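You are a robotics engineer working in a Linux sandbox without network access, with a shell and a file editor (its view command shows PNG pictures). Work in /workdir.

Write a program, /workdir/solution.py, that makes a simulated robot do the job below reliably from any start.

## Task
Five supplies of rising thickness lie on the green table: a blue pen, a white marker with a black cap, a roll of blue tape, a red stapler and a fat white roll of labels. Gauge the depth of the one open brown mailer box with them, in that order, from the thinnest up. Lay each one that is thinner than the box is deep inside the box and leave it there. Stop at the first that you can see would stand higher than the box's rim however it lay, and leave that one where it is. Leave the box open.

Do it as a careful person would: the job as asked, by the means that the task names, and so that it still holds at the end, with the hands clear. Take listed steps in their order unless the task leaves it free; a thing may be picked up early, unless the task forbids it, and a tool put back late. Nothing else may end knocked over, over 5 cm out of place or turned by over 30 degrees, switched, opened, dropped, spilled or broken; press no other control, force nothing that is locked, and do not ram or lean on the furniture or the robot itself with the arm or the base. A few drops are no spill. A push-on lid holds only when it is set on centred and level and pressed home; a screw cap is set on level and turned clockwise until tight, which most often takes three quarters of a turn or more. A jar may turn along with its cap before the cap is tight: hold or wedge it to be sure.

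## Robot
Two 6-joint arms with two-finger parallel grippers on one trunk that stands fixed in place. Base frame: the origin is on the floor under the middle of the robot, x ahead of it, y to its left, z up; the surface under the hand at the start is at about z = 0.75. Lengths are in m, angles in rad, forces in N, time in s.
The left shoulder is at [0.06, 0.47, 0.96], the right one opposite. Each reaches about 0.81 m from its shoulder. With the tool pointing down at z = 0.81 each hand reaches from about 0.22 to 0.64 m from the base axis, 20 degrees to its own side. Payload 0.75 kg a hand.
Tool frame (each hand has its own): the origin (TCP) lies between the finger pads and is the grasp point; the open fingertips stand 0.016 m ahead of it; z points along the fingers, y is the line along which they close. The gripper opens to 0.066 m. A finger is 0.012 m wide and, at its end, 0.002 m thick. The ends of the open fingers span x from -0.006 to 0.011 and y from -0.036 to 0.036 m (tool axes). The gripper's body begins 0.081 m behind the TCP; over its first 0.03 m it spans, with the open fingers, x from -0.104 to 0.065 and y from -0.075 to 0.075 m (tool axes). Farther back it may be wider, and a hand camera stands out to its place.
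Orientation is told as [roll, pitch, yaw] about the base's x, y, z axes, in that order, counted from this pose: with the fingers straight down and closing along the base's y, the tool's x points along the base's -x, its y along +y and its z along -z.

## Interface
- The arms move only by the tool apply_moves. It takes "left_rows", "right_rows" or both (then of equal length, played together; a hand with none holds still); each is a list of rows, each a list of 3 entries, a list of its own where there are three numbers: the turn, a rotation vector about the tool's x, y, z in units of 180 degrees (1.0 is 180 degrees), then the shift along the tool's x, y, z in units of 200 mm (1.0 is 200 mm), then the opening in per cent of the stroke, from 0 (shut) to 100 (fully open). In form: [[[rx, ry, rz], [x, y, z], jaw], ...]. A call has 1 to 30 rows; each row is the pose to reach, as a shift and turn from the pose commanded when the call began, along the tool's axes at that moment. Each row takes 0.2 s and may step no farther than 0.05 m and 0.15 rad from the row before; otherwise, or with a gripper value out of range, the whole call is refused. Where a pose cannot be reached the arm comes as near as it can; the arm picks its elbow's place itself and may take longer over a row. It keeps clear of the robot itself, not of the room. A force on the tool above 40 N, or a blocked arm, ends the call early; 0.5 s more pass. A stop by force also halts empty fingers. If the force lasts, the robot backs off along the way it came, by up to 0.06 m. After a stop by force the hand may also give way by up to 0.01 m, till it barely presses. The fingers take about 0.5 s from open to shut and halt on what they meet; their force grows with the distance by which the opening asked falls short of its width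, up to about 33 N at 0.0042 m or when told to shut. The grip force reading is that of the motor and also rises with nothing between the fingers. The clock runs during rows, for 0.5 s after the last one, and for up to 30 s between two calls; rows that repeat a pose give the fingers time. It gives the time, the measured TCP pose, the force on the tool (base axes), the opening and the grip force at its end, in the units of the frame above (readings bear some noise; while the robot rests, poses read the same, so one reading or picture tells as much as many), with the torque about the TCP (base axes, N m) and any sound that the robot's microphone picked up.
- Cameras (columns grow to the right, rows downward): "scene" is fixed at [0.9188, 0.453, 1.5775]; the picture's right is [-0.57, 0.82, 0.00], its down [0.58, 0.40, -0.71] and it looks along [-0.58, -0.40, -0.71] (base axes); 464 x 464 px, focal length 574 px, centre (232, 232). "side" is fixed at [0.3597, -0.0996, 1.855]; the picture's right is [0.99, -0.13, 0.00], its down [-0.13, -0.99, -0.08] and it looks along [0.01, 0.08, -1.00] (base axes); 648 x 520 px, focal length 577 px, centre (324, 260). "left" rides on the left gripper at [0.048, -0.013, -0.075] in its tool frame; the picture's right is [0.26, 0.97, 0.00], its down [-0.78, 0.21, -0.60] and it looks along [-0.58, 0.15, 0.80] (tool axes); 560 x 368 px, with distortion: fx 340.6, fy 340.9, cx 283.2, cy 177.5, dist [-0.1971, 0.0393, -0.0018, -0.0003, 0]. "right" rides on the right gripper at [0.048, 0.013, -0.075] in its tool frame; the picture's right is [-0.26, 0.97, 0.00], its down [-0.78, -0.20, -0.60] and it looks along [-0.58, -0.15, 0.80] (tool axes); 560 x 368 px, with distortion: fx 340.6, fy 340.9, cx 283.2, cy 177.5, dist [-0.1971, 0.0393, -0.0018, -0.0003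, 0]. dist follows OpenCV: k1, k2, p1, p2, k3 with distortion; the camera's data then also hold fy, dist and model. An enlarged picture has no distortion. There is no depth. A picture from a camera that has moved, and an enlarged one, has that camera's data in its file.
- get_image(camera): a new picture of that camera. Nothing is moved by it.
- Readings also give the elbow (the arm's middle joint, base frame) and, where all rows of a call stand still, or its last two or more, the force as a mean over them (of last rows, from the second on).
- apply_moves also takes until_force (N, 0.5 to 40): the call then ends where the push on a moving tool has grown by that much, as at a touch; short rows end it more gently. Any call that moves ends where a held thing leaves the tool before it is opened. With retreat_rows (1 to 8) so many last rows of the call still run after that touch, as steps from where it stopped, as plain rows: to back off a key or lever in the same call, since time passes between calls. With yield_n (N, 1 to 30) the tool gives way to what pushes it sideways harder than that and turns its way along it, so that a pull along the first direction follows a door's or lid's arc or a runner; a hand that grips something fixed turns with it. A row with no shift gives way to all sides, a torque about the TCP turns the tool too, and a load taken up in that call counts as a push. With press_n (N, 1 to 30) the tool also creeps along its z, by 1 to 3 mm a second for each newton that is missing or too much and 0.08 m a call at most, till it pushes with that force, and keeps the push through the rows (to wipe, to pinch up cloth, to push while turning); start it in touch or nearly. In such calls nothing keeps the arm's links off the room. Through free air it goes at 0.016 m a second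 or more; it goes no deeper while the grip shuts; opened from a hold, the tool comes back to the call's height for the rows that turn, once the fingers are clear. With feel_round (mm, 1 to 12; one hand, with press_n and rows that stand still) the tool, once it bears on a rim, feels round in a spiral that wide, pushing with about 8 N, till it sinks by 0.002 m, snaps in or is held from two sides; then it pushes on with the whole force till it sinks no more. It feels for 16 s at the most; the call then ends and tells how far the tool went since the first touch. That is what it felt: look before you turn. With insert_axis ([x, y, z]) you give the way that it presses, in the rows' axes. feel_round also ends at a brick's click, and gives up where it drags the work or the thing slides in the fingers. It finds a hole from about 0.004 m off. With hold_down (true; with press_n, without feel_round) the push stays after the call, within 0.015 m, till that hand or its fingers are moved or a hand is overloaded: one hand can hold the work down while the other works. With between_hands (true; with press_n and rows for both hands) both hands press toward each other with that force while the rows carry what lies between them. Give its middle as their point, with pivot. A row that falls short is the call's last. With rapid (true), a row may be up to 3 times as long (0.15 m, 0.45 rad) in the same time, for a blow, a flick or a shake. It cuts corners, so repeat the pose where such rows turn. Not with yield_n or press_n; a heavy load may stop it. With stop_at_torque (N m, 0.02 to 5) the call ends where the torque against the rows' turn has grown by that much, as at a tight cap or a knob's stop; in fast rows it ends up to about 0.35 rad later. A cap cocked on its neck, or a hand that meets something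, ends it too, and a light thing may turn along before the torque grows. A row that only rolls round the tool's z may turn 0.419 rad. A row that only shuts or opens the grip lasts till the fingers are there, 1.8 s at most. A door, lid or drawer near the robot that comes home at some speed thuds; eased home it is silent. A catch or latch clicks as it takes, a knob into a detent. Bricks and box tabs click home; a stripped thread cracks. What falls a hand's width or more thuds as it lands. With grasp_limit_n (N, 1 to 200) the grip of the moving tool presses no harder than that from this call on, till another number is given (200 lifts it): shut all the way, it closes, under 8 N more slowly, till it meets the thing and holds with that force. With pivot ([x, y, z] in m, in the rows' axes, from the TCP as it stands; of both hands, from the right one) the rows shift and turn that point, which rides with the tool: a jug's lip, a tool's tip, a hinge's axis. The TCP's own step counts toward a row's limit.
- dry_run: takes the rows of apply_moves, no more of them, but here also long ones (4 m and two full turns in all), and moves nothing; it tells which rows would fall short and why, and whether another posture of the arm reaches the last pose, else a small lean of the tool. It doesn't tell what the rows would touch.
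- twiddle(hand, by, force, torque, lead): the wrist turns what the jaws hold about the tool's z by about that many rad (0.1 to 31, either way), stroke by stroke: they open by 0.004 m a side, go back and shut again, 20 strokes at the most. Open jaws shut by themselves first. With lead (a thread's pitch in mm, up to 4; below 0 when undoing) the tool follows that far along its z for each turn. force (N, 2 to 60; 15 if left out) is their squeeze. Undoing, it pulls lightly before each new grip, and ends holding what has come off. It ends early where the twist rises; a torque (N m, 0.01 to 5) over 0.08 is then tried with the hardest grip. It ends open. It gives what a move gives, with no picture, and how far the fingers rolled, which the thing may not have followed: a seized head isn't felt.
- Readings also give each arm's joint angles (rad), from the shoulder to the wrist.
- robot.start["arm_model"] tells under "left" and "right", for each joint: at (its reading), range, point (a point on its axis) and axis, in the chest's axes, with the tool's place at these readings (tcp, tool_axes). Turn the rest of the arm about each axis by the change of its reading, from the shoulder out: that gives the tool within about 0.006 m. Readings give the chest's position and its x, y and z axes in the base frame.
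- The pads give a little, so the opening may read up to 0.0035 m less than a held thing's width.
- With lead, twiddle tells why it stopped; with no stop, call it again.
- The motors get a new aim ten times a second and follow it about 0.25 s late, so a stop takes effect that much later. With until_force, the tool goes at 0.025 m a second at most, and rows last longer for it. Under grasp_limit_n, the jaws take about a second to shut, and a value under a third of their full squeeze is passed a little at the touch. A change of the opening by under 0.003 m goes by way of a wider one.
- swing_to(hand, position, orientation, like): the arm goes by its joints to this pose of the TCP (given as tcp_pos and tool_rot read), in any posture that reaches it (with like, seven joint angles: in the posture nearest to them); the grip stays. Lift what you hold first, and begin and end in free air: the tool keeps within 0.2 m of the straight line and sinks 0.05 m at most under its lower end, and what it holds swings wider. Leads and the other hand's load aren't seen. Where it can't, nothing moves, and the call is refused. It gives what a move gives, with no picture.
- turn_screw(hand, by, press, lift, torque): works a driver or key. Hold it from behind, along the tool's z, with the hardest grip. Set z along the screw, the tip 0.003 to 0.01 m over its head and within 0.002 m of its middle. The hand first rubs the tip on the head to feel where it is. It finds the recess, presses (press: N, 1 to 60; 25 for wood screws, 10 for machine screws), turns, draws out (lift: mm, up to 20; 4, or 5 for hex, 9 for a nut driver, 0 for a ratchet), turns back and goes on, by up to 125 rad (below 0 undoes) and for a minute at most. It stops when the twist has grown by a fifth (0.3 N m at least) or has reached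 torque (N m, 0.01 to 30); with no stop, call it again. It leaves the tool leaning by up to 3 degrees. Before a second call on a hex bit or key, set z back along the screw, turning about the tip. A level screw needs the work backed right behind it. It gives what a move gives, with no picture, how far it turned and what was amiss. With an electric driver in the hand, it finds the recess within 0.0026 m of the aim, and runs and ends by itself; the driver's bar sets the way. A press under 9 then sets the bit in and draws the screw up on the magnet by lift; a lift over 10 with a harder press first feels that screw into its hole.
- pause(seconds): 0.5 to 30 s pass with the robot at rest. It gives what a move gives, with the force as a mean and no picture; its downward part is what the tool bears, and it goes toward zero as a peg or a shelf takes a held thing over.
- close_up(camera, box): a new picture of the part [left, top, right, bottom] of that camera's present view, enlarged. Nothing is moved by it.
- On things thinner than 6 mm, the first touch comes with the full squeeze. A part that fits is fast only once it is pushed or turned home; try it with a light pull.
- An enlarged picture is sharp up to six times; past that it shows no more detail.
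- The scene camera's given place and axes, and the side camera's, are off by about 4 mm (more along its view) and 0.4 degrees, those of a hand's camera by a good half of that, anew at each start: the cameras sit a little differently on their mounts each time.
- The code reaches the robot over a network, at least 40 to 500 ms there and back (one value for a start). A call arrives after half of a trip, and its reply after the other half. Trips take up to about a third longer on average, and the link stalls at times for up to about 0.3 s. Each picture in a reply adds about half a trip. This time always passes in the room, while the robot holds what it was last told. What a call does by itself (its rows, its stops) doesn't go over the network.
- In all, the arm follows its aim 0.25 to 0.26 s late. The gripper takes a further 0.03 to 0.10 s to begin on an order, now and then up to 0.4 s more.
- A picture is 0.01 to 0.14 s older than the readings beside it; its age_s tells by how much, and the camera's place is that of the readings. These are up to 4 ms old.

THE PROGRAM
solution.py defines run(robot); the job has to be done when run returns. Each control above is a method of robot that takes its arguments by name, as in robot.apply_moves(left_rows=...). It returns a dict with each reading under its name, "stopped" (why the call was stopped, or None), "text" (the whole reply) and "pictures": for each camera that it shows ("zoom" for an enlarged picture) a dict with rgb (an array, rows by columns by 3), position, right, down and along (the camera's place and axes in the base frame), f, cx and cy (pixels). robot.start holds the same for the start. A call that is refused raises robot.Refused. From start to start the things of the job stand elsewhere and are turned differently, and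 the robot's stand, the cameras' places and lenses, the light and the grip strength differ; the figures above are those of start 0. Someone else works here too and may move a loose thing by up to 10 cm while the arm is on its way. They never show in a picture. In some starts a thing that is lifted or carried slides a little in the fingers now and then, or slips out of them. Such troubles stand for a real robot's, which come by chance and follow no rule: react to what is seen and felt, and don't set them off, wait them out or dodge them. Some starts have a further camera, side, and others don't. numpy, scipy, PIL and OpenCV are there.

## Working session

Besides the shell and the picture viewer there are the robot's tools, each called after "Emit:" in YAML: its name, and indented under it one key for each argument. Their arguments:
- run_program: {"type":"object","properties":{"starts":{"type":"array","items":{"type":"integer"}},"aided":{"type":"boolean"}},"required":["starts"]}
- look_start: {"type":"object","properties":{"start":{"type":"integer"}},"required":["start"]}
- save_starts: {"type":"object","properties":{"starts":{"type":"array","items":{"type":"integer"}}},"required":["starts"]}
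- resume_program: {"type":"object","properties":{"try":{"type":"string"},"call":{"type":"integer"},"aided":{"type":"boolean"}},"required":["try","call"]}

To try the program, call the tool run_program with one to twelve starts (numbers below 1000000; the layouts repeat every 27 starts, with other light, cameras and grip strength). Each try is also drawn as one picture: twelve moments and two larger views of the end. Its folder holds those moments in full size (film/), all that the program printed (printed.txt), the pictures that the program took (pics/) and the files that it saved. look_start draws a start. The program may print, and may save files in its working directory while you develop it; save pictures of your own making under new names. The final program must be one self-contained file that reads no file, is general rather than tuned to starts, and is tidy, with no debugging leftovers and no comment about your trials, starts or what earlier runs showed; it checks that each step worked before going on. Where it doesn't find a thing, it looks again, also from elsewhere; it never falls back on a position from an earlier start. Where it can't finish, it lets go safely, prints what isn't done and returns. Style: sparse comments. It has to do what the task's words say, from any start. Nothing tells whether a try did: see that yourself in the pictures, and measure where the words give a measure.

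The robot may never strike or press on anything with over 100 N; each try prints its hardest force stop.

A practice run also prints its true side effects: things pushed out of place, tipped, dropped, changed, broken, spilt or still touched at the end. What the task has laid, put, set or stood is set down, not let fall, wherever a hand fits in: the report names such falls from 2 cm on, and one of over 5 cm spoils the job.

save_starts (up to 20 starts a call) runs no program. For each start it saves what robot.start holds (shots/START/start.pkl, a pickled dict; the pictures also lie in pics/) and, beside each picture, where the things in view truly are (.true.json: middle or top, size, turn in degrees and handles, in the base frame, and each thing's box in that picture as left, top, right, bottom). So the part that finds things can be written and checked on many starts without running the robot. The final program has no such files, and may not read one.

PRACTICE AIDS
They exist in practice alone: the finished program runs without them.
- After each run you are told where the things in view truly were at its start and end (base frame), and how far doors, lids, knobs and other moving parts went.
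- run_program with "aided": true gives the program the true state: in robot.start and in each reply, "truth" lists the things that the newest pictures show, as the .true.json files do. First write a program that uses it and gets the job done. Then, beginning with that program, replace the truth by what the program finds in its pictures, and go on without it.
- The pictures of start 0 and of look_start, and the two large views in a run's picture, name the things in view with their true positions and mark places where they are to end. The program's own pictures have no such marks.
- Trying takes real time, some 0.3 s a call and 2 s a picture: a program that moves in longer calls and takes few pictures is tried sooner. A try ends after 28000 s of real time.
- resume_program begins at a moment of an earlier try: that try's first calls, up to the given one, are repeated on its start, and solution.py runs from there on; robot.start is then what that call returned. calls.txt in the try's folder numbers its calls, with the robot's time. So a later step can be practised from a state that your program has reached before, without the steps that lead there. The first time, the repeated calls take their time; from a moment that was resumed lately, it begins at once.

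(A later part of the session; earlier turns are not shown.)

```bash
cd /workdir && cat src/c_plan.py src/e_arm.py
```

```text
# ---------------------------------------------------------------- grasps and places

# A carry is one row of numbers: which hand, how it grips, and how the thing lies when let go.
WHICH, RELAY, FLIP, LEVEL, ALONG, LEAN, ROUND, TILT, AT_X, AT_Y, YAW, SLOPE, ROLL = range(13)
SPAN = {"pen": (1, 1, 1, 0, 0.05, 0.8, 0, 0.2, 0.16, 0.14, 3.2, 0.8, 1.1),
        "marker": (1, 1, 1, 0, 0.045, 0.8, 0, 0.25, 0.16, 0.14, 3.2, 0.8, 1.1),
        "tape": (1, 1, 1, 1, 0, 0.65, 3.2, 0.2, 0.16, 0.14, 3.2, 0.7, 0.6),
        "stapler": (1, 1, 1, 1, 0.035, 0.8, 0, 0.15, 0.16, 0.14, 3.2, 0.6, 0.1)}
TIP_HEIGHT = {"pen": (0, 0), "marker": (0, 0), "tape": (0, 0.006), "stapler": (0, 0.024)}
WIDTH = {"pen": 0.01, "marker": 0.018, "tape": 0.018, "stapler": 0.038}
OPEN = {"pen": 0.046, "marker": 0.054, "tape": 0.054, "stapler": STROKE}
LET_GO = 0.018
RELAY_COST = 1.2
SIGHTLINE = np.array([-0.46, 0, 0.88])


def hand_of(carry):
    return "left" if carry[WHICH] > 0 else "right"


def tip_height(name, X):
    return np.where(X[..., LEVEL] > 0, *TIP_HEIGHT[name][::-1])


def grip_pose(name, X):
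    """The tool's pose in the frame of the thing that it holds."""
    lean, height = X[..., LEAN], tip_height(name, X)
    R = turn(1, lean) @ DOWN @ turn(2, math.pi * (X[..., FLIP] > 0))
    tip = np.stack([X[..., ALONG], 0 * lean, height + 0.007 * abs(np.sin(lean))], -1)
    if name == "tape":
        tip[..., 1] = (SIZE[name][0] / 2 + BORE[name]) / 2
        tip[..., 0] = -np.tan(lean) * (SIZE[name][2] - height) / 2
    return tip - TIP * R[..., 2], R


def pick_pose(name, X, pose):
    if name in BORE:
        pose = pose[0], turn(2, X[..., ROUND])
    p, R = grip_pose(name, X)
    tip, R = p + TIP * R[..., 2], turn(0, X[..., TILT]) @ R
    return compose(pose, (tip + abs(X[..., TILT, None]) * OPEN[name] / 2 * UP - TIP * R[..., 2], R))


def laying(name, X, site):
    """The tool's and the thing's pose at release, with its low end down, and the pose in which it settles."""
    length, width, height = SIZE[name]
    R = site[1] @ turn(2, X[..., YAW]) @ turn(0, X[..., ROLL]) @ turn(1, X[..., SLOPE])
    uphill = -R[..., 2] * (1, 1, 0) if name in BORE else R[..., 0] * R[..., 2:, 0] * (1, 1, 0)
    uphill /= norm(uphill)[..., None] + 1e-9
    sine = norm(R[..., 2, :2]) if name in BORE else abs(R[..., 2, 0])
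    cosine = np.sqrt(1 - sine ** 2)
    under = length / 2 * sine + height / 2 * cosine
    p, G = compose((-R[..., 2] * height / 2, R), grip_pose(name, X))
    corners = np.array([(x, y * (WIDTH[name] + LET_GO) / 2, TIP) for x in (-0.006, 0.008) for y in (-1, 1)])
    rise = np.maximum(under, -placed(corners, (p, G))[..., 2].min(-1))
    foot = site[0] + (X[..., [AT_X, AT_Y, AT_Y]] @ (site[1] * (1, 1, 0)).T - p + 0.05 * G[..., 2]) * (1, 1, 0)
    middle = foot + rise[..., None] * UP
    rest = (foot + uphill * (length / 2 * (1 - cosine) + height / 2 * sine)[..., None] * 0.8,
            turn(2, np.arctan2(R[..., 1, 0], R[..., 0, 0])))
    return (middle + p, G), (middle - R[..., 2] * height / 2, R), rest, rise - height / 2


def worry(gap, wanted):
    t = np.maximum(1 - gap / wanted, 0)
    return 8 * np.minimum(t, 1) ** 3 + 24 * np.maximum(t - 1, 0)


def overlap(name, gap):
    """Cost of a thing coming to lie near or on others in the box; on the tape, the stapler would reach the rim."""
    if name == "stapler":
        return np.interp(gap, (-0.026, -0.019, 0, 0.008, 0.018, 0.035), (18, 8, 6, 3.6, 0.9, 0))
    return 0.15 * worry(np.maximum(gap, -0.005), 0.03)


def crowding(first, first_rest, second, second_rest, second_tool):
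    """Cost of a thing lying in the way of a later thing or of the hand that brings it."""
    def gap(balls, pose):
        C = (placed(balls, pose) - first_rest[0][..., None, :]) @ first_rest[1]
        return (thing_distance(first, C) - balls[:, 3]).min(-1)

    return (overlap(second, gap(thing_spheres(second), second_rest) - 0.01 * (first == "tape"))
            + worry(gap(tool_spheres("left", WIDTH[second] + LET_GO), second_tool), 0.022))


class Planner:
    """Chooses hand, grip and place for each thing by a stochastic search."""

    def __init__(self, world, rng):
        self.world, self.rng = world, rng
        self.plans, self.values, self.failures = {}, {}, []
        self.relays, self.detours = dict.fromkeys(SPAN, 0), np.zeros(2)

    def posture_cost(self, name, X, pose, gap, floor):
        cost = np.zeros(len(X))
        for hand, sign in SIDE.items():
            mine = (X[:, WHICH] > 0) == (sign > 0)
            if not mine.any():
                continue
            p, R = pose[0][mine], pose[1][mine]
            q, _ = inverse(hand, p, R)
            margin = np.minimum(q - Q_LOW, Q_HIGH - q)
            beyond = norm(p - HAND * R[..., 2] - shoulder(hand)) - (UPPER + FORE)
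            tool = tool_spheres(hand, gap)
            C, r = arm_spheres(hand, q, tool)
            n = len(tool)
            fixed = np.minimum((self.world.fixed_distance(C) - r).min(1),
                               (self.world.box.distance(C[:, :n] + 0.035 * UP) - r[:n]).min(1))
            cost[mine] = (worry(fixed, 0.04) + worry(self_clearance(hand, q), 0.01)
                          + 0.5 * worry(np.delete(margin, 2, 1).min(1), 0.15) + worry(Q_HIGH[2] + 0.1 - q[:, 2], 0.1)
                          + worry(margin[:, 2] - 0.02, 0.22) + 300 * np.maximum(beyond, 0)
                          + worry((self.world.loose_distance(C[:, :n], (name,)) - r[:n]).min(1), 0.022)
                          + worry((C[:, FINGERS:, 2] - r[FINGERS:]).min(1) - floor, 0.025))
        for p, R in self.failures:
            cost += 1.5 * np.exp(-(norm(pose[0] - p) / 0.04) ** 2 - 3 * ((pose[1] - R) ** 2).sum((1, 2)))
        return cost

    def grip_cost(self, name, X):
        body = np.vstack([tool_spheres(hand, 0)[FINGERS:] for hand in SIDE])
        p, R = grip_pose(name, X)
        C = placed(body, (p, R))
        lever = X[:, ALONG] / (0.025 if name == "stapler" else 0.045)
        return (worry((thing_distance(name, C) - body[:, 3]).min(1), 0.012) + lever ** 2 + 0.4 * X[:, LEAN] ** 2
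                + 0.5 * worry((C[..., 2] - body[:, 3]).min(1), 0.025) + 0.4 * (X[:, LEVEL] > 0)
                + 0.4 * worry(-R[:, 2] @ SIGHTLINE, 0.6))

    def pick_cost(self, name, X, pose):
        p, R = pick_pose(name, X, pose)
        shoulders = np.where(X[:, [WHICH]] > 0, shoulder("left"), shoulder("right"))
        burden = worry(0.6 - norm((p - HAND * R[..., 2] - shoulders)[:, :2]), 0.08) * (name == HEAVY)
        return self.posture_cost(name, X, (p, R), OPEN[name], TABLE) + 5 * abs(X[:, TILT]) + burden

    def lay_cost(self, name, X, site):
        tool, pose, rest, sink = laying(name, X, site)
        balls = thing_spheres(name)
        C, r = np.hstack([placed(balls, pose), placed(balls, rest)]), np.tile(balls[:, 3], 2)
        gaps = self.world.loose_distance(C, (name,)) - r
        gap, sink = gaps.min(1), sink + np.clip(0.006 - gaps[:, :len(balls)].min(1), 0, 0.008)
        return (self.posture_cost(name, X, tool, WIDTH[name] + LET_GO, site[0][2])
                + (overlap(name, gap) if site[0][2] > TABLE else worry(gap, 0.03))
                + worry((self.world.box.distance(C) - r).min(1), 0.028)
                + np.interp(sink, (0, 0.014, 0.037, 0.14), (0, 0.6, 2.9, 54)) + 0.2 * X[:, ROLL] ** 2), tool, rest

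    def site(self):
        p, R = self.world.box.pose
        return p + FLOOR * UP, R

    def carry_cost(self, name, X, others):
        cost, tool, rest = self.lay_cost(name, X, self.site())
        balls = thing_spheres(name)
        cost += worry((self.world.box.inset(placed(balls, rest)) - balls[:, 3]).min(1), 0.015)
        for other, (other_tool, _, other_rest, _) in others.items():
            pair = (name, rest, other, other_rest, other_tool), (other, other_rest, name, rest, tool)
            cost += crowding(*pair[ORDER.index(other) < ORDER.index(name)])
        direct = X[:, RELAY] < 0
        cost += (X[:, RELAY] > 0) * (RELAY_COST * 2 ** self.relays[name] + np.where(X[:, WHICH] > 0, *self.detours))
        if direct.any():
            cost[direct] += self.pick_cost(name, X[direct], self.world.things[name])
        return cost + self.grip_cost(name, X)

    def minimise(self, cost, span, known=None, held=None):
        """Random starts, thinned out while each is refined by an evolution strategy; a held grip is kept."""
        if held is not None:
            grip = np.where(np.arange(len(span)) < AT_X, held, 0)
            X, value = self.minimise(lambda X: cost(X + grip), span * (np.arange(len(span)) >= AT_X), held - grip)
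            return X + grip, value
        X = self.rng.uniform(-span, span, (6000, len(span)))
        X[:, [TILT, SLOPE, ROLL]] *= self.rng.uniform(size=(len(X), 3))
        f = np.concatenate([cost(part) for part in np.split(X, 6)])
        group = (X[:, :LEVEL] > 0) @ 2 ** np.arange(LEVEL)
        kinds = np.unique(group)
        X = X[np.concatenate([np.argsort(f + 1e9 * (group != k))[:48 // len(kinds)] for k in kinds])]
        if known is not None:
            X = np.vstack([X, known, known])
            X[-2:, RELAY] = span[RELAY], -span[RELAY]
        scale = span * (np.arange(len(span)) >= ALONG)
        scale[[ROUND, YAW]] *= 0.5
        limit = np.where(np.isin(np.arange(len(span)), (ROUND, YAW)), np.inf, span)
        weights = np.log(5.5 / np.arange(1, 6))
        weights /= weights.sum()
        best, value = X.copy(), cost(X)
        spread = np.tile(np.eye(len(span)) * 0.17 ** 2, (len(X), 1, 1))
        for keep, rounds in ((len(X), 12), (20, 14), (6, 24)):
            order = np.argsort(value)[:keep]
            X, best, value, spread = X[order], best[order], value[order], spread[order]
            each = np.arange(len(X))
            for _ in range(rounds):
                steps = self.rng.normal(size=(len(X), 18, len(span))) @ np.swapaxes(np.linalg.cholesky(spread), 1, 2)
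                Y = np.clip(X[:, None] + steps * scale, -limit, limit)
                f = cost(Y.reshape(-1, len(span))).reshape(Y.shape[:2])
                top = np.argsort(f, 1)[:, :5]
                better = f[each, top[:, 0]] < value
                best[better], value[better] = Y[each, top[:, 0]][better], f[each, top[:, 0]][better]
                steps = steps[each[:, None], top]
                X = weights @ Y[each[:, None], top]
                spread = 0.75 * spread + 0.25 * np.swapaxes(steps, 1, 2) * weights @ steps
        return best[value.argmin()], value.min()

    def into_box(self, name, names, held=None, turn_cost=0):
        def cost(X):
            return self.carry_cost(name, X, others) + (turn_cost and turn_cost * abs(wrap(X[:, YAW] - held[YAW])))

        others = {n: laying(n, self.plans[n], self.site()) for n in names if n != name and n in self.plans}
        self.plans[name], value = self.minimise(cost, np.array(SPAN[name], float), self.plans.get(name), held)
        DEBUG("   plan", name, np.round(self.plans[name], 3), round(value, 2))
        return self.plans[name], value

    def onto_table(self, name, onward=None, held=None):
        """A carry to a bare part of the table, from where the onward carry can take the thing."""
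        site = flat_pose(0.36, 0, 0)
        span = np.array(SPAN[name], float)
        span[[RELAY, AT_X, AT_Y, SLOPE, ROLL]] = 0, 0.2, 0.42, 0, 0
        balls = thing_spheres(name)

        def cost(X):
            total, _, rest = self.lay_cost(name, X, site)
            total += worry((self.world.lookup(self.world.bare, placed(balls, rest)) - balls[:, 3]).min(1), 0.03)
            if held is None:
                total += self.grip_cost(name, X) + self.pick_cost(name, X, self.world.things[name])
            if onward is not None:
                Y, taken = np.tile(onward, (len(X), 1)), []
                Y[:, TILT] = 0
                for around in np.arange(6) * math.pi / 3 if name in BORE else [0]:
                    Y[:, ROUND] = around
                    taken.append(self.pick_cost(name, Y, rest))
                total += 1.5 * np.min(taken, 0)
            return total

        X, value = self.minimise(cost, span, held=held)
        DEBUG("   relay", name, np.round(X, 3), round(value, 2))
        return (X, site), value

    def plan(self, names):
        """The next carry of the first of these things, chosen so that room is left for the others."""
        fresh = any(name not in self.plans for name in names)
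        for name in names[::-1] * (2 if fresh else 1):
            X, self.values[name] = self.into_box(name, names)
        options, value = [], self.values[name]
        while True:
            k, relay = int(X[WHICH] <= 0), X[RELAY] > 0
            step, detour = self.onto_table(name, X) if relay else ((X, self.site()), 0)
            surprise = detour - self.detours[k] * relay
            options.append((value + surprise, X, step))
            if surprise < 1.5 or len(options) == 4:
                break
            self.detours[k] = detour
            X, value = self.into_box(name, names)
        self.detours[:] = 0
        self.values[name], self.plans[name], step = min(options, key=lambda option: option[0])
        return step

    def replan(self, names, held, committed):
        """Another way for a held thing: into the box if its grip suits that, else back to the table."""
        before = self.plans[names[0]]
        X, value = self.into_box(names[0], names, held, 1.5 if committed else 0)
        if value < max(4, self.values[names[0]] + (12 if committed else 2)):
            return X, self.site()
        self.plans[names[0]] = before
        return self.onto_table(names[0], before, held)[0]

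    def backstop(self, hand):
        """A free place, a place straight ahead of it with the fingertips at the lid's back, and the tool's axes."""
        hinge, axes = compose(self.world.box.pose, (HINGE, lid_axes(OPEN_LID + 0.025)))
        along, up, *angles = self.rng.uniform((-0.13, 0.2, -1.1, -1.1, -3.2), (0.13, 0.275, 1.1, 1.1, 3.2), (6000, 5)).T
        R = axes @ turn(0, angles[0]) @ turn(1, angles[1]) @ turn(2, angles[2])
        p = hinge + np.c_[along, up, 0 * up - 0.005] @ axes.T - TIP * R[..., 2]
        back = p - 0.055 * axes[:, 2]
        q = np.array([inverse(hand, place, R)[0] for place in (back, p)])
        space = Space(self.world, hand, 0.004)
        usable = np.flatnonzero((np.minimum(q - Q_LOW, Q_HIGH - q).min((0, 2)) > 0.08) & (q[1, :, 2] > STRETCHED))
        if len(usable):
            k = usable[np.argmin(space.strain(q[0, usable]) + 0.3 * space.strain(q[1, usable]) - 4 * up[usable]
                                 + 0.1 * abs(q[0, usable, 5]))]
            DEBUG("   backstop", len(usable), np.round([along[k], up[k], R[k][:, 2] @ axes[:, 2]], 2), np.round(q[1, k], 2), (space.clearances(q[:, k]) * 1000).round()[:, :3].ravel())
            if space.clearances(q[:1, k]).min() > 0.025:
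                return back[k], p[k], R[k]
        return None

    def lookout(self, target):
        """A hand and a free pose from which its camera sees the target."""
        options = []
        for hand in SIDE:
            yaw, lean, roll, far = self.rng.uniform((-3.2, -0.9, -0.5, 0.14), (3.2, 0.9, 0.5, 0.3), (1500, 4)).T
            R = turn(2, yaw) @ turn(1, lean) @ turn(0, roll) @ DOWN
            sightline = R @ (SIGHTLINE + (0, 0.125 * SIDE[hand], 0))
            p = target - sightline * far[:, None]
            q, ok = inverse(hand, p, R)
            hidden = self.world.box.hides(target + 0 * p, p - 0.1 * sightline)
            space = Space(self.world, hand)
            ok &= space.clearances(q).min(1) > 0.035
            cost = space.strain(q) + 100 * ~ok + 5 * hidden + 2 * sightline[:, 2] - 3 * far + 0.1 * abs(q[:, 5])
            options.append((cost.min(), hand, p[cost.argmin()], R[cost.argmin()]))
        return min(options, key=lambda option: option[0])[1:]


# ---------------------------------------------------------------- motion

class Trouble(Exception):
    """A step did not go as planned; the job looks again and retries."""


class Change(Trouble):
    """Something is no longer where it was; the pose that was tried is not to blame."""


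class Halt(Trouble):
    """The robot has cut a move short for a force that may be no more than a stretched arm's friction."""


class Missing(Trouble):
    """A thing is nowhere to be seen."""


WEIGHT = {"tape": 0.7, "stapler": 2.3}
FIRM, LOOSE = 200, 5


def strokes(path, way, paces):
    """Joint goals along a path, each with the way its joints last turned and its pace, in separate strokes.

    On a stretched arm, friction reads as enough force to halt it if shoulder and elbow turn opposite ways.
    There they take turns instead, in short strokes up and down during which both push the same way.
    """
    goal, parts = path[0], [[]]
    for k, (q, pace) in enumerate(zip(path[1:], paces), 2):
        turned = np.clip(way + (q - goal) / 0.003, -1, 1)
        if q[2] < STRETCHED:
            down = 1 if way[1] > 0 else -1
            due = down * (q - goal)[1:3] * (0.7, 0.4)
            if due.min() < -(0.0003 if due.max() <= 0 else 0.003 if down > 0 or k == len(path) else 0.011):
                down = -down
            turned[1:3] = down
            if (way[1:3] != down).any():
                parts.append([(goal, np.r_[way[0], down, down, way[3:]], 0.022)])
            q = np.r_[q[0], down * np.maximum(down * q[1:3], down * goal[1:3]), q[3:]]
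        goal, way = q, turned
        parts[-1].append((goal, way, pace))
    return [[np.array(column) for column in zip(*part)] for part in parts if part]


def spaced(hand, start, aims, paces):
    """Tool poses for rows that lead from a pose through these joint aims, each within its pace."""
    aims = np.vstack([inverse(hand, *start)[0], aims])
    P, R = forward(hand, np.concatenate([np.linspace(a, b, 9)[1:] for a, b in zip(aims, aims[1:])]))
    shifts = norm(np.diff(P, axis=0, prepend=start[0][None]))
    turns = norm(rotvec(np.swapaxes(np.concatenate([start[1][None], R[:-1]]), 1, 2) @ R))
    pace = np.repeat(paces, 8)
    rows = np.cumsum(np.maximum(shifts / pace, turns / np.minimum(5 * pace, 0.12)))
    picks = np.searchsorted(rows, np.linspace(0, rows[-1], int(rows[-1]) + 2)[1:-1]).tolist() + [-1]
    return [(P[k], R[k]) for k in picks]


class Arm:
    def __init__(self, robot, world, hand, rng):
        self.robot, self.world, self.hand, self.rng = robot, world, hand, rng
        self.jaw, self.squeeze = STROKE, FIRM
        self.load, self.swing, self.way_back = None, 0, None
        self.take(robot.start)
        self.aim, self.goal, self.way = None, self.q, np.zeros(6)

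    def take(self, reading):
        self.reading = self.world.reading = reading
        self.q = joints_of(reading, self.hand)
        self.pose = pose_of(reading, self.hand)
        self.width = reading[self.hand + "_gripper_width"]
        self.world.set_arm(self.hand, self.q)

    def lead(self, q, way):
        """How far each joint's aim must lie past its goal to overcome weight and friction."""
        reach, weight = overhang(q), WEIGHT.get(self.load and self.load[0], 0)
        friction = np.tile([0.003, 0.004, 0.008, 0.005, 0.005, 0.006], (len(q), 1))
        friction[:, 1] += (0.035 + 0.003 * weight) * reach
        sag = np.outer(0.006 + (0.035 + 0.009 * weight) * reach, np.eye(6)[1]) + (0.01 + 0.002 * weight) * np.eye(6)[2]
        return way * friction - sag

    def sync(self):
        """Makes the commanded pose known by commanding one in which the arm stays as it is."""
        self.goal, self.way = self.q, np.zeros(6)
        p, R = forward(self.hand, self.q + self.lead(self.q[None], 0)[0])
        try:
            self.take(self.robot.swing_to(hand=self.hand, position=p.tolist(),
                                          orientation=Rotation.from_matrix(R @ DOWN).as_euler("xyz").tolist(),
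                                          like=self.reading[self.hand + "_joint angles"]))
            self.aim = self.pose if self.reading["stopped"] else (p, R)
        except self.robot.Refused:
            self.aim = self.pose

    def send(self, poses):
        """Plays absolute poses as rows."""
        while poses:
            p0, R0 = self.aim
            rows = []
            for p, R in poses[:30]:
                spin = rotvec(R0.T @ R)
                if norm(spin) > 2.6:
                    break
                rows.append([(spin / math.pi).tolist(), ((p - p0) @ R0 / 0.2).tolist(), 100 * self.jaw / STROKE])
            try:
                self.take(self.robot.apply_moves(**{self.hand + "_rows": rows}, grasp_limit_n=self.squeeze))
                stopped = self.reading["stopped"] or "out of reach" in self.reading["text"] and "a pose is out of reach"
            except self.robot.Refused as refusal:
                stopped = refusal
            if stopped:
                DEBUG("STOP", self.reading["text"])
                self.sync()
                friction = "force" in str(stopped) and self.q[2] < STRETCHED + 0.1
                kind = Change if "left the tool" in str(stopped) else Halt if friction else Trouble
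                raise kind(f"the {self.hand} arm halted ({stopped})")
            self.aim, poses = poses[len(rows) - 1], poses[len(rows):]

    def play(self, path, pace, resumes=3):
        """Follows a joint path; pace is the longest step of a row at each of its points."""
        if self.aim is None:
            self.sync()
        poses, pace = [self.aim], np.broadcast_to(pace, len(path))
        for goals, ways, paces in strokes(np.vstack([self.goal, path]), self.way, pace):
            poses += spaced(self.hand, poses[-1], goals + self.lead(goals, ways), paces)
            self.goal, self.way = goals[-1], ways[-1]
        try:
            self.send(poses[1:])
        except Halt:
            k = norm((path - self.q) * LEVER).argmin()
            if not resumes or self.pose[0][2] < FLOOR + 0.025:
                raise
            fading = np.maximum(1 - np.arange(1, len(path) - k + 1) / min(len(path) - k, 10), 0)
            self.play(path[k:] + np.outer(fading, self.q - path[k]), pace[k:], resumes - 1)

    def space(self):
        load = self.load and (self.load[0], swung(self.load[1], self.swing))
        return Space(self.world, self.hand, max(self.width, self.jaw), load)

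    def laden(self, q):
        """Whether the shoulder may be too weak to raise the load in this posture."""
        return self.load is not None and self.load[0] == HEAVY and overhang(q) > 0.565

    def go(self, p, R, berth=None):
        """Goes to a pose or, given a berth, as far as the last place on the way that has so much room."""
        self.squeeze = FIRM
        space, q = self.space(), np.clip(inverse(self.hand, p, R)[0], Q_LOW, Q_HIGH)
        if self.laden(q):
            space.limits[:, 1] = min(q[1], self.goal[1]) if self.laden(self.goal) else Q_LOW[1], max(q[1], self.goal[1])
        path = route(space, self.goal, q, self.rng)
        if path is None:
            raise Trouble(f"there is no free path for the {self.hand} arm")
        path = resample(path, 0.003)
        gaps = space.clearances(path)
        if berth:
            path = path[:1 + np.max(np.flatnonzero(gaps[:, 0] > berth), initial=1)]
        room = ndimage.minimum_filter1d(gaps[:len(path), :3].min(1), 15)
        DEBUG("go", self.hand, "room", (space.clearances(path).min(0) * 1000).round(), "ends", (space.clearances(path[[0, -1]])[:, 0] * 1000).round(), "len", len(path) * 3, "s e", np.round(q[1:3], 2))
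        self.play(path, np.clip(room * 0.7, 0.01, 0.036))

    def line(self, p, R):
        p0, R0 = forward(self.hand, self.goal)
        spin = rotvec(R0.T @ R)
        t = np.linspace(0, 1, int(max(norm(p - p0) / 0.003, norm(spin) / 0.02)) + 2)[1:, None]
        path, _ = inverse(self.hand, p0 + t * (p - p0), R0 @ rotmat(t * spin))
        if norm(forward(self.hand, path[-1])[0] - p) > 0.005 or abs(path - path.clip(Q_LOW, Q_HIGH)).max() > 0.05:
            raise Trouble(f"the place is out of the {self.hand} arm's reach")
        self.play(resample(np.vstack([self.goal, path]), 0.003)[1:], 0.012)

    def above(self, p, R, height):
        """The best place over a pose to come down from or to rise to, with the fingers sliding in their own plane."""
        space, flat = self.space(), UP - R[:, 1] * R[2, 1]
        options = []
        for way in (flat, UP, flat - R[:, 2], -R[:, 2], flat - 3 * R[:, 2]):
            for part in (1, 0.7, 0.4):
                target = p + way / max(way[2], 0.3) * height * part
                q, ok = inverse(self.hand, np.linspace(p, target, 6)[1:], np.tile(R, (5, 1, 1)))
                droop = max(q[-1, 1] - q[0, 1] + 0.55 * height, 0) * self.laden(q[0])
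                options.append((space.strain(q).mean() + 2 * (1 - part) + 20 * droop + 1e3 * (not ok.all()), target))
        return min(options, key=lambda option: option[0])[1]

    def rise(self, height):
        p, R = forward(self.hand, self.goal)
        top = self.above(p, R, height)
        if self.goal[2] < STRETCHED and not self.laden(self.goal):
            self.line(p + 0.012 * UP, R)
        self.line(top, R)

    def arc(self, p, R, floor):
        """A path down to a pose round the low end of a swung load, which the floor turns back; None without room."""
        name, held = self.load
        balls, angles = thing_spheres(name), np.linspace(self.swing + math.copysign(0.1, self.swing), 0, 30)
        spokes = (placed(balls, swung(held, angles)) - PINCH) @ R.T
        end = spokes[:, spokes[0, :, 2].argmin()]
        heights = np.maximum(floor + balls[0, 3] - 0.004 - spokes[..., 2].min(1) - (p + R @ PINCH)[2], 0.014)
        space = Space(self.world, self.hand, self.width)
        for share in (1, 0.75):
            arc = p + np.c_[share * (end[-1] - end)[:, :2], heights]
            arc = np.vstack([np.linspace(arc[0] + 0.02 * UP, arc[0], 6, endpoint=False), arc])
            path, ok = inverse(self.hand, arc, np.tile(R, (len(arc), 1, 1)))
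            room = space.clearances(path)[:, 0]
            DEBUG("   unswing", share, ok.all(), room.min())
            if ok.all() and room.min() > min(room[-1] - 0.005, 0.01):
                return path
        return None

    def unswing(self, arc):
        """Only a light pinch lets the load turn; a firm one would drag the box along."""
        self.go(*forward(self.hand, arc[0]))
        self.play(arc[:7], 0.006)
        self.squeeze = LOOSE
        self.play(arc[7:], 0.004)

    def room_below(self, p, R):
        """How much lower than a pose the hand itself could go."""
        depths = np.arange(5) * 0.004
        q, ok = inverse(self.hand, p - np.outer(depths, UP), np.tile(R, (5, 1, 1)))
        room = Space(self.world, self.hand, self.width + LET_GO).clearances(q)[:, :2].min(1)
        return depths[np.logical_and.accumulate(ok & (room > min(room[0] - 0.005, 0.014)))].max(initial=0)

    def lower(self, p, R, beyond, back_off=0.0):
        """Steps down to a pose, or this far beyond it, until a touch; returns how far above the pose it got."""
        outward = p - HAND * R[:, 2] - shoulder(self.hand)
        slant = max(0.05 - outward[2] / norm(outward), 0) * (self.goal[2] < STRETCHED)
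        up, heights, lags, pushes = UP + slant * outward / norm(outward), [], [], []
        first = np.clip(forward(self.hand, self.goal)[0][2] - p[2] - 0.002, 0.004, 0.014)
        for step, aim in enumerate(np.arange(first, -0.026, -0.003)):
            self.line(p + aim * up, R)
            heights.append(self.pose[0][2] - p[2])
            lags.append(heights[-1] - aim)
            pushes.append(max(self.reading[self.hand + "_contact_force"][2], 1))
            DEBUG("   lower", round(aim * 1000), "pos", np.round((self.pose[0] - p) * 1000, 1), self.reading[self.hand + "_contact_force"])
            touched = (step > 1 and heights[-3] - heights[-1] < 0.001 or lags[-1] > 0.013 and pushes[-1] > 4
                       or pushes[-1] > min(np.median(pushes[:3]) + 7, 15))
            if touched or heights[-1] < 0.0015 - beyond:
                break
        self.goal, self.way = self.q, np.zeros(6)
        tips = placed(tool_spheres(self.hand, self.width)[:FINGERS], self.pose)[:, 2].min()
        with suppress(Halt):
            if back_off and tips < FLOOR + 0.022 and (touched or lags[-1] > min(*lags, 0.001) + 0.004):
                self.line(self.pose[0] + back_off * up, self.pose[1])
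            else:
                self.send(spaced(self.hand, self.aim, self.q + self.lead(self.q[None], 0), 0.03))
        DEBUG("   relaxed", np.round((self.pose[0] - p) * 1000, 1), self.reading[self.hand + "_contact_force"])
        return heights[-1]

    def grip(self, opening):
        self.jaw = opening
        self.send([self.aim] * 3)

    def prop(self, back, p, R):
        self.jaw = 0.004
        self.go(back, R)
        self.way_back = back, R
        self.line(p, R)

    def park(self):
        if self.way_back:
            pose, self.way_back = self.way_back, None
            self.line(*pose)
        side = SIDE[self.hand]
        rest = np.array([0.05, 0.2 * side, 0.97]), turn(2, -side * math.pi / 2) @ DOWN
        if abs(self.q - inverse(self.hand, *rest)[0]).max() > 0.1:
            self.go(*rest)
```

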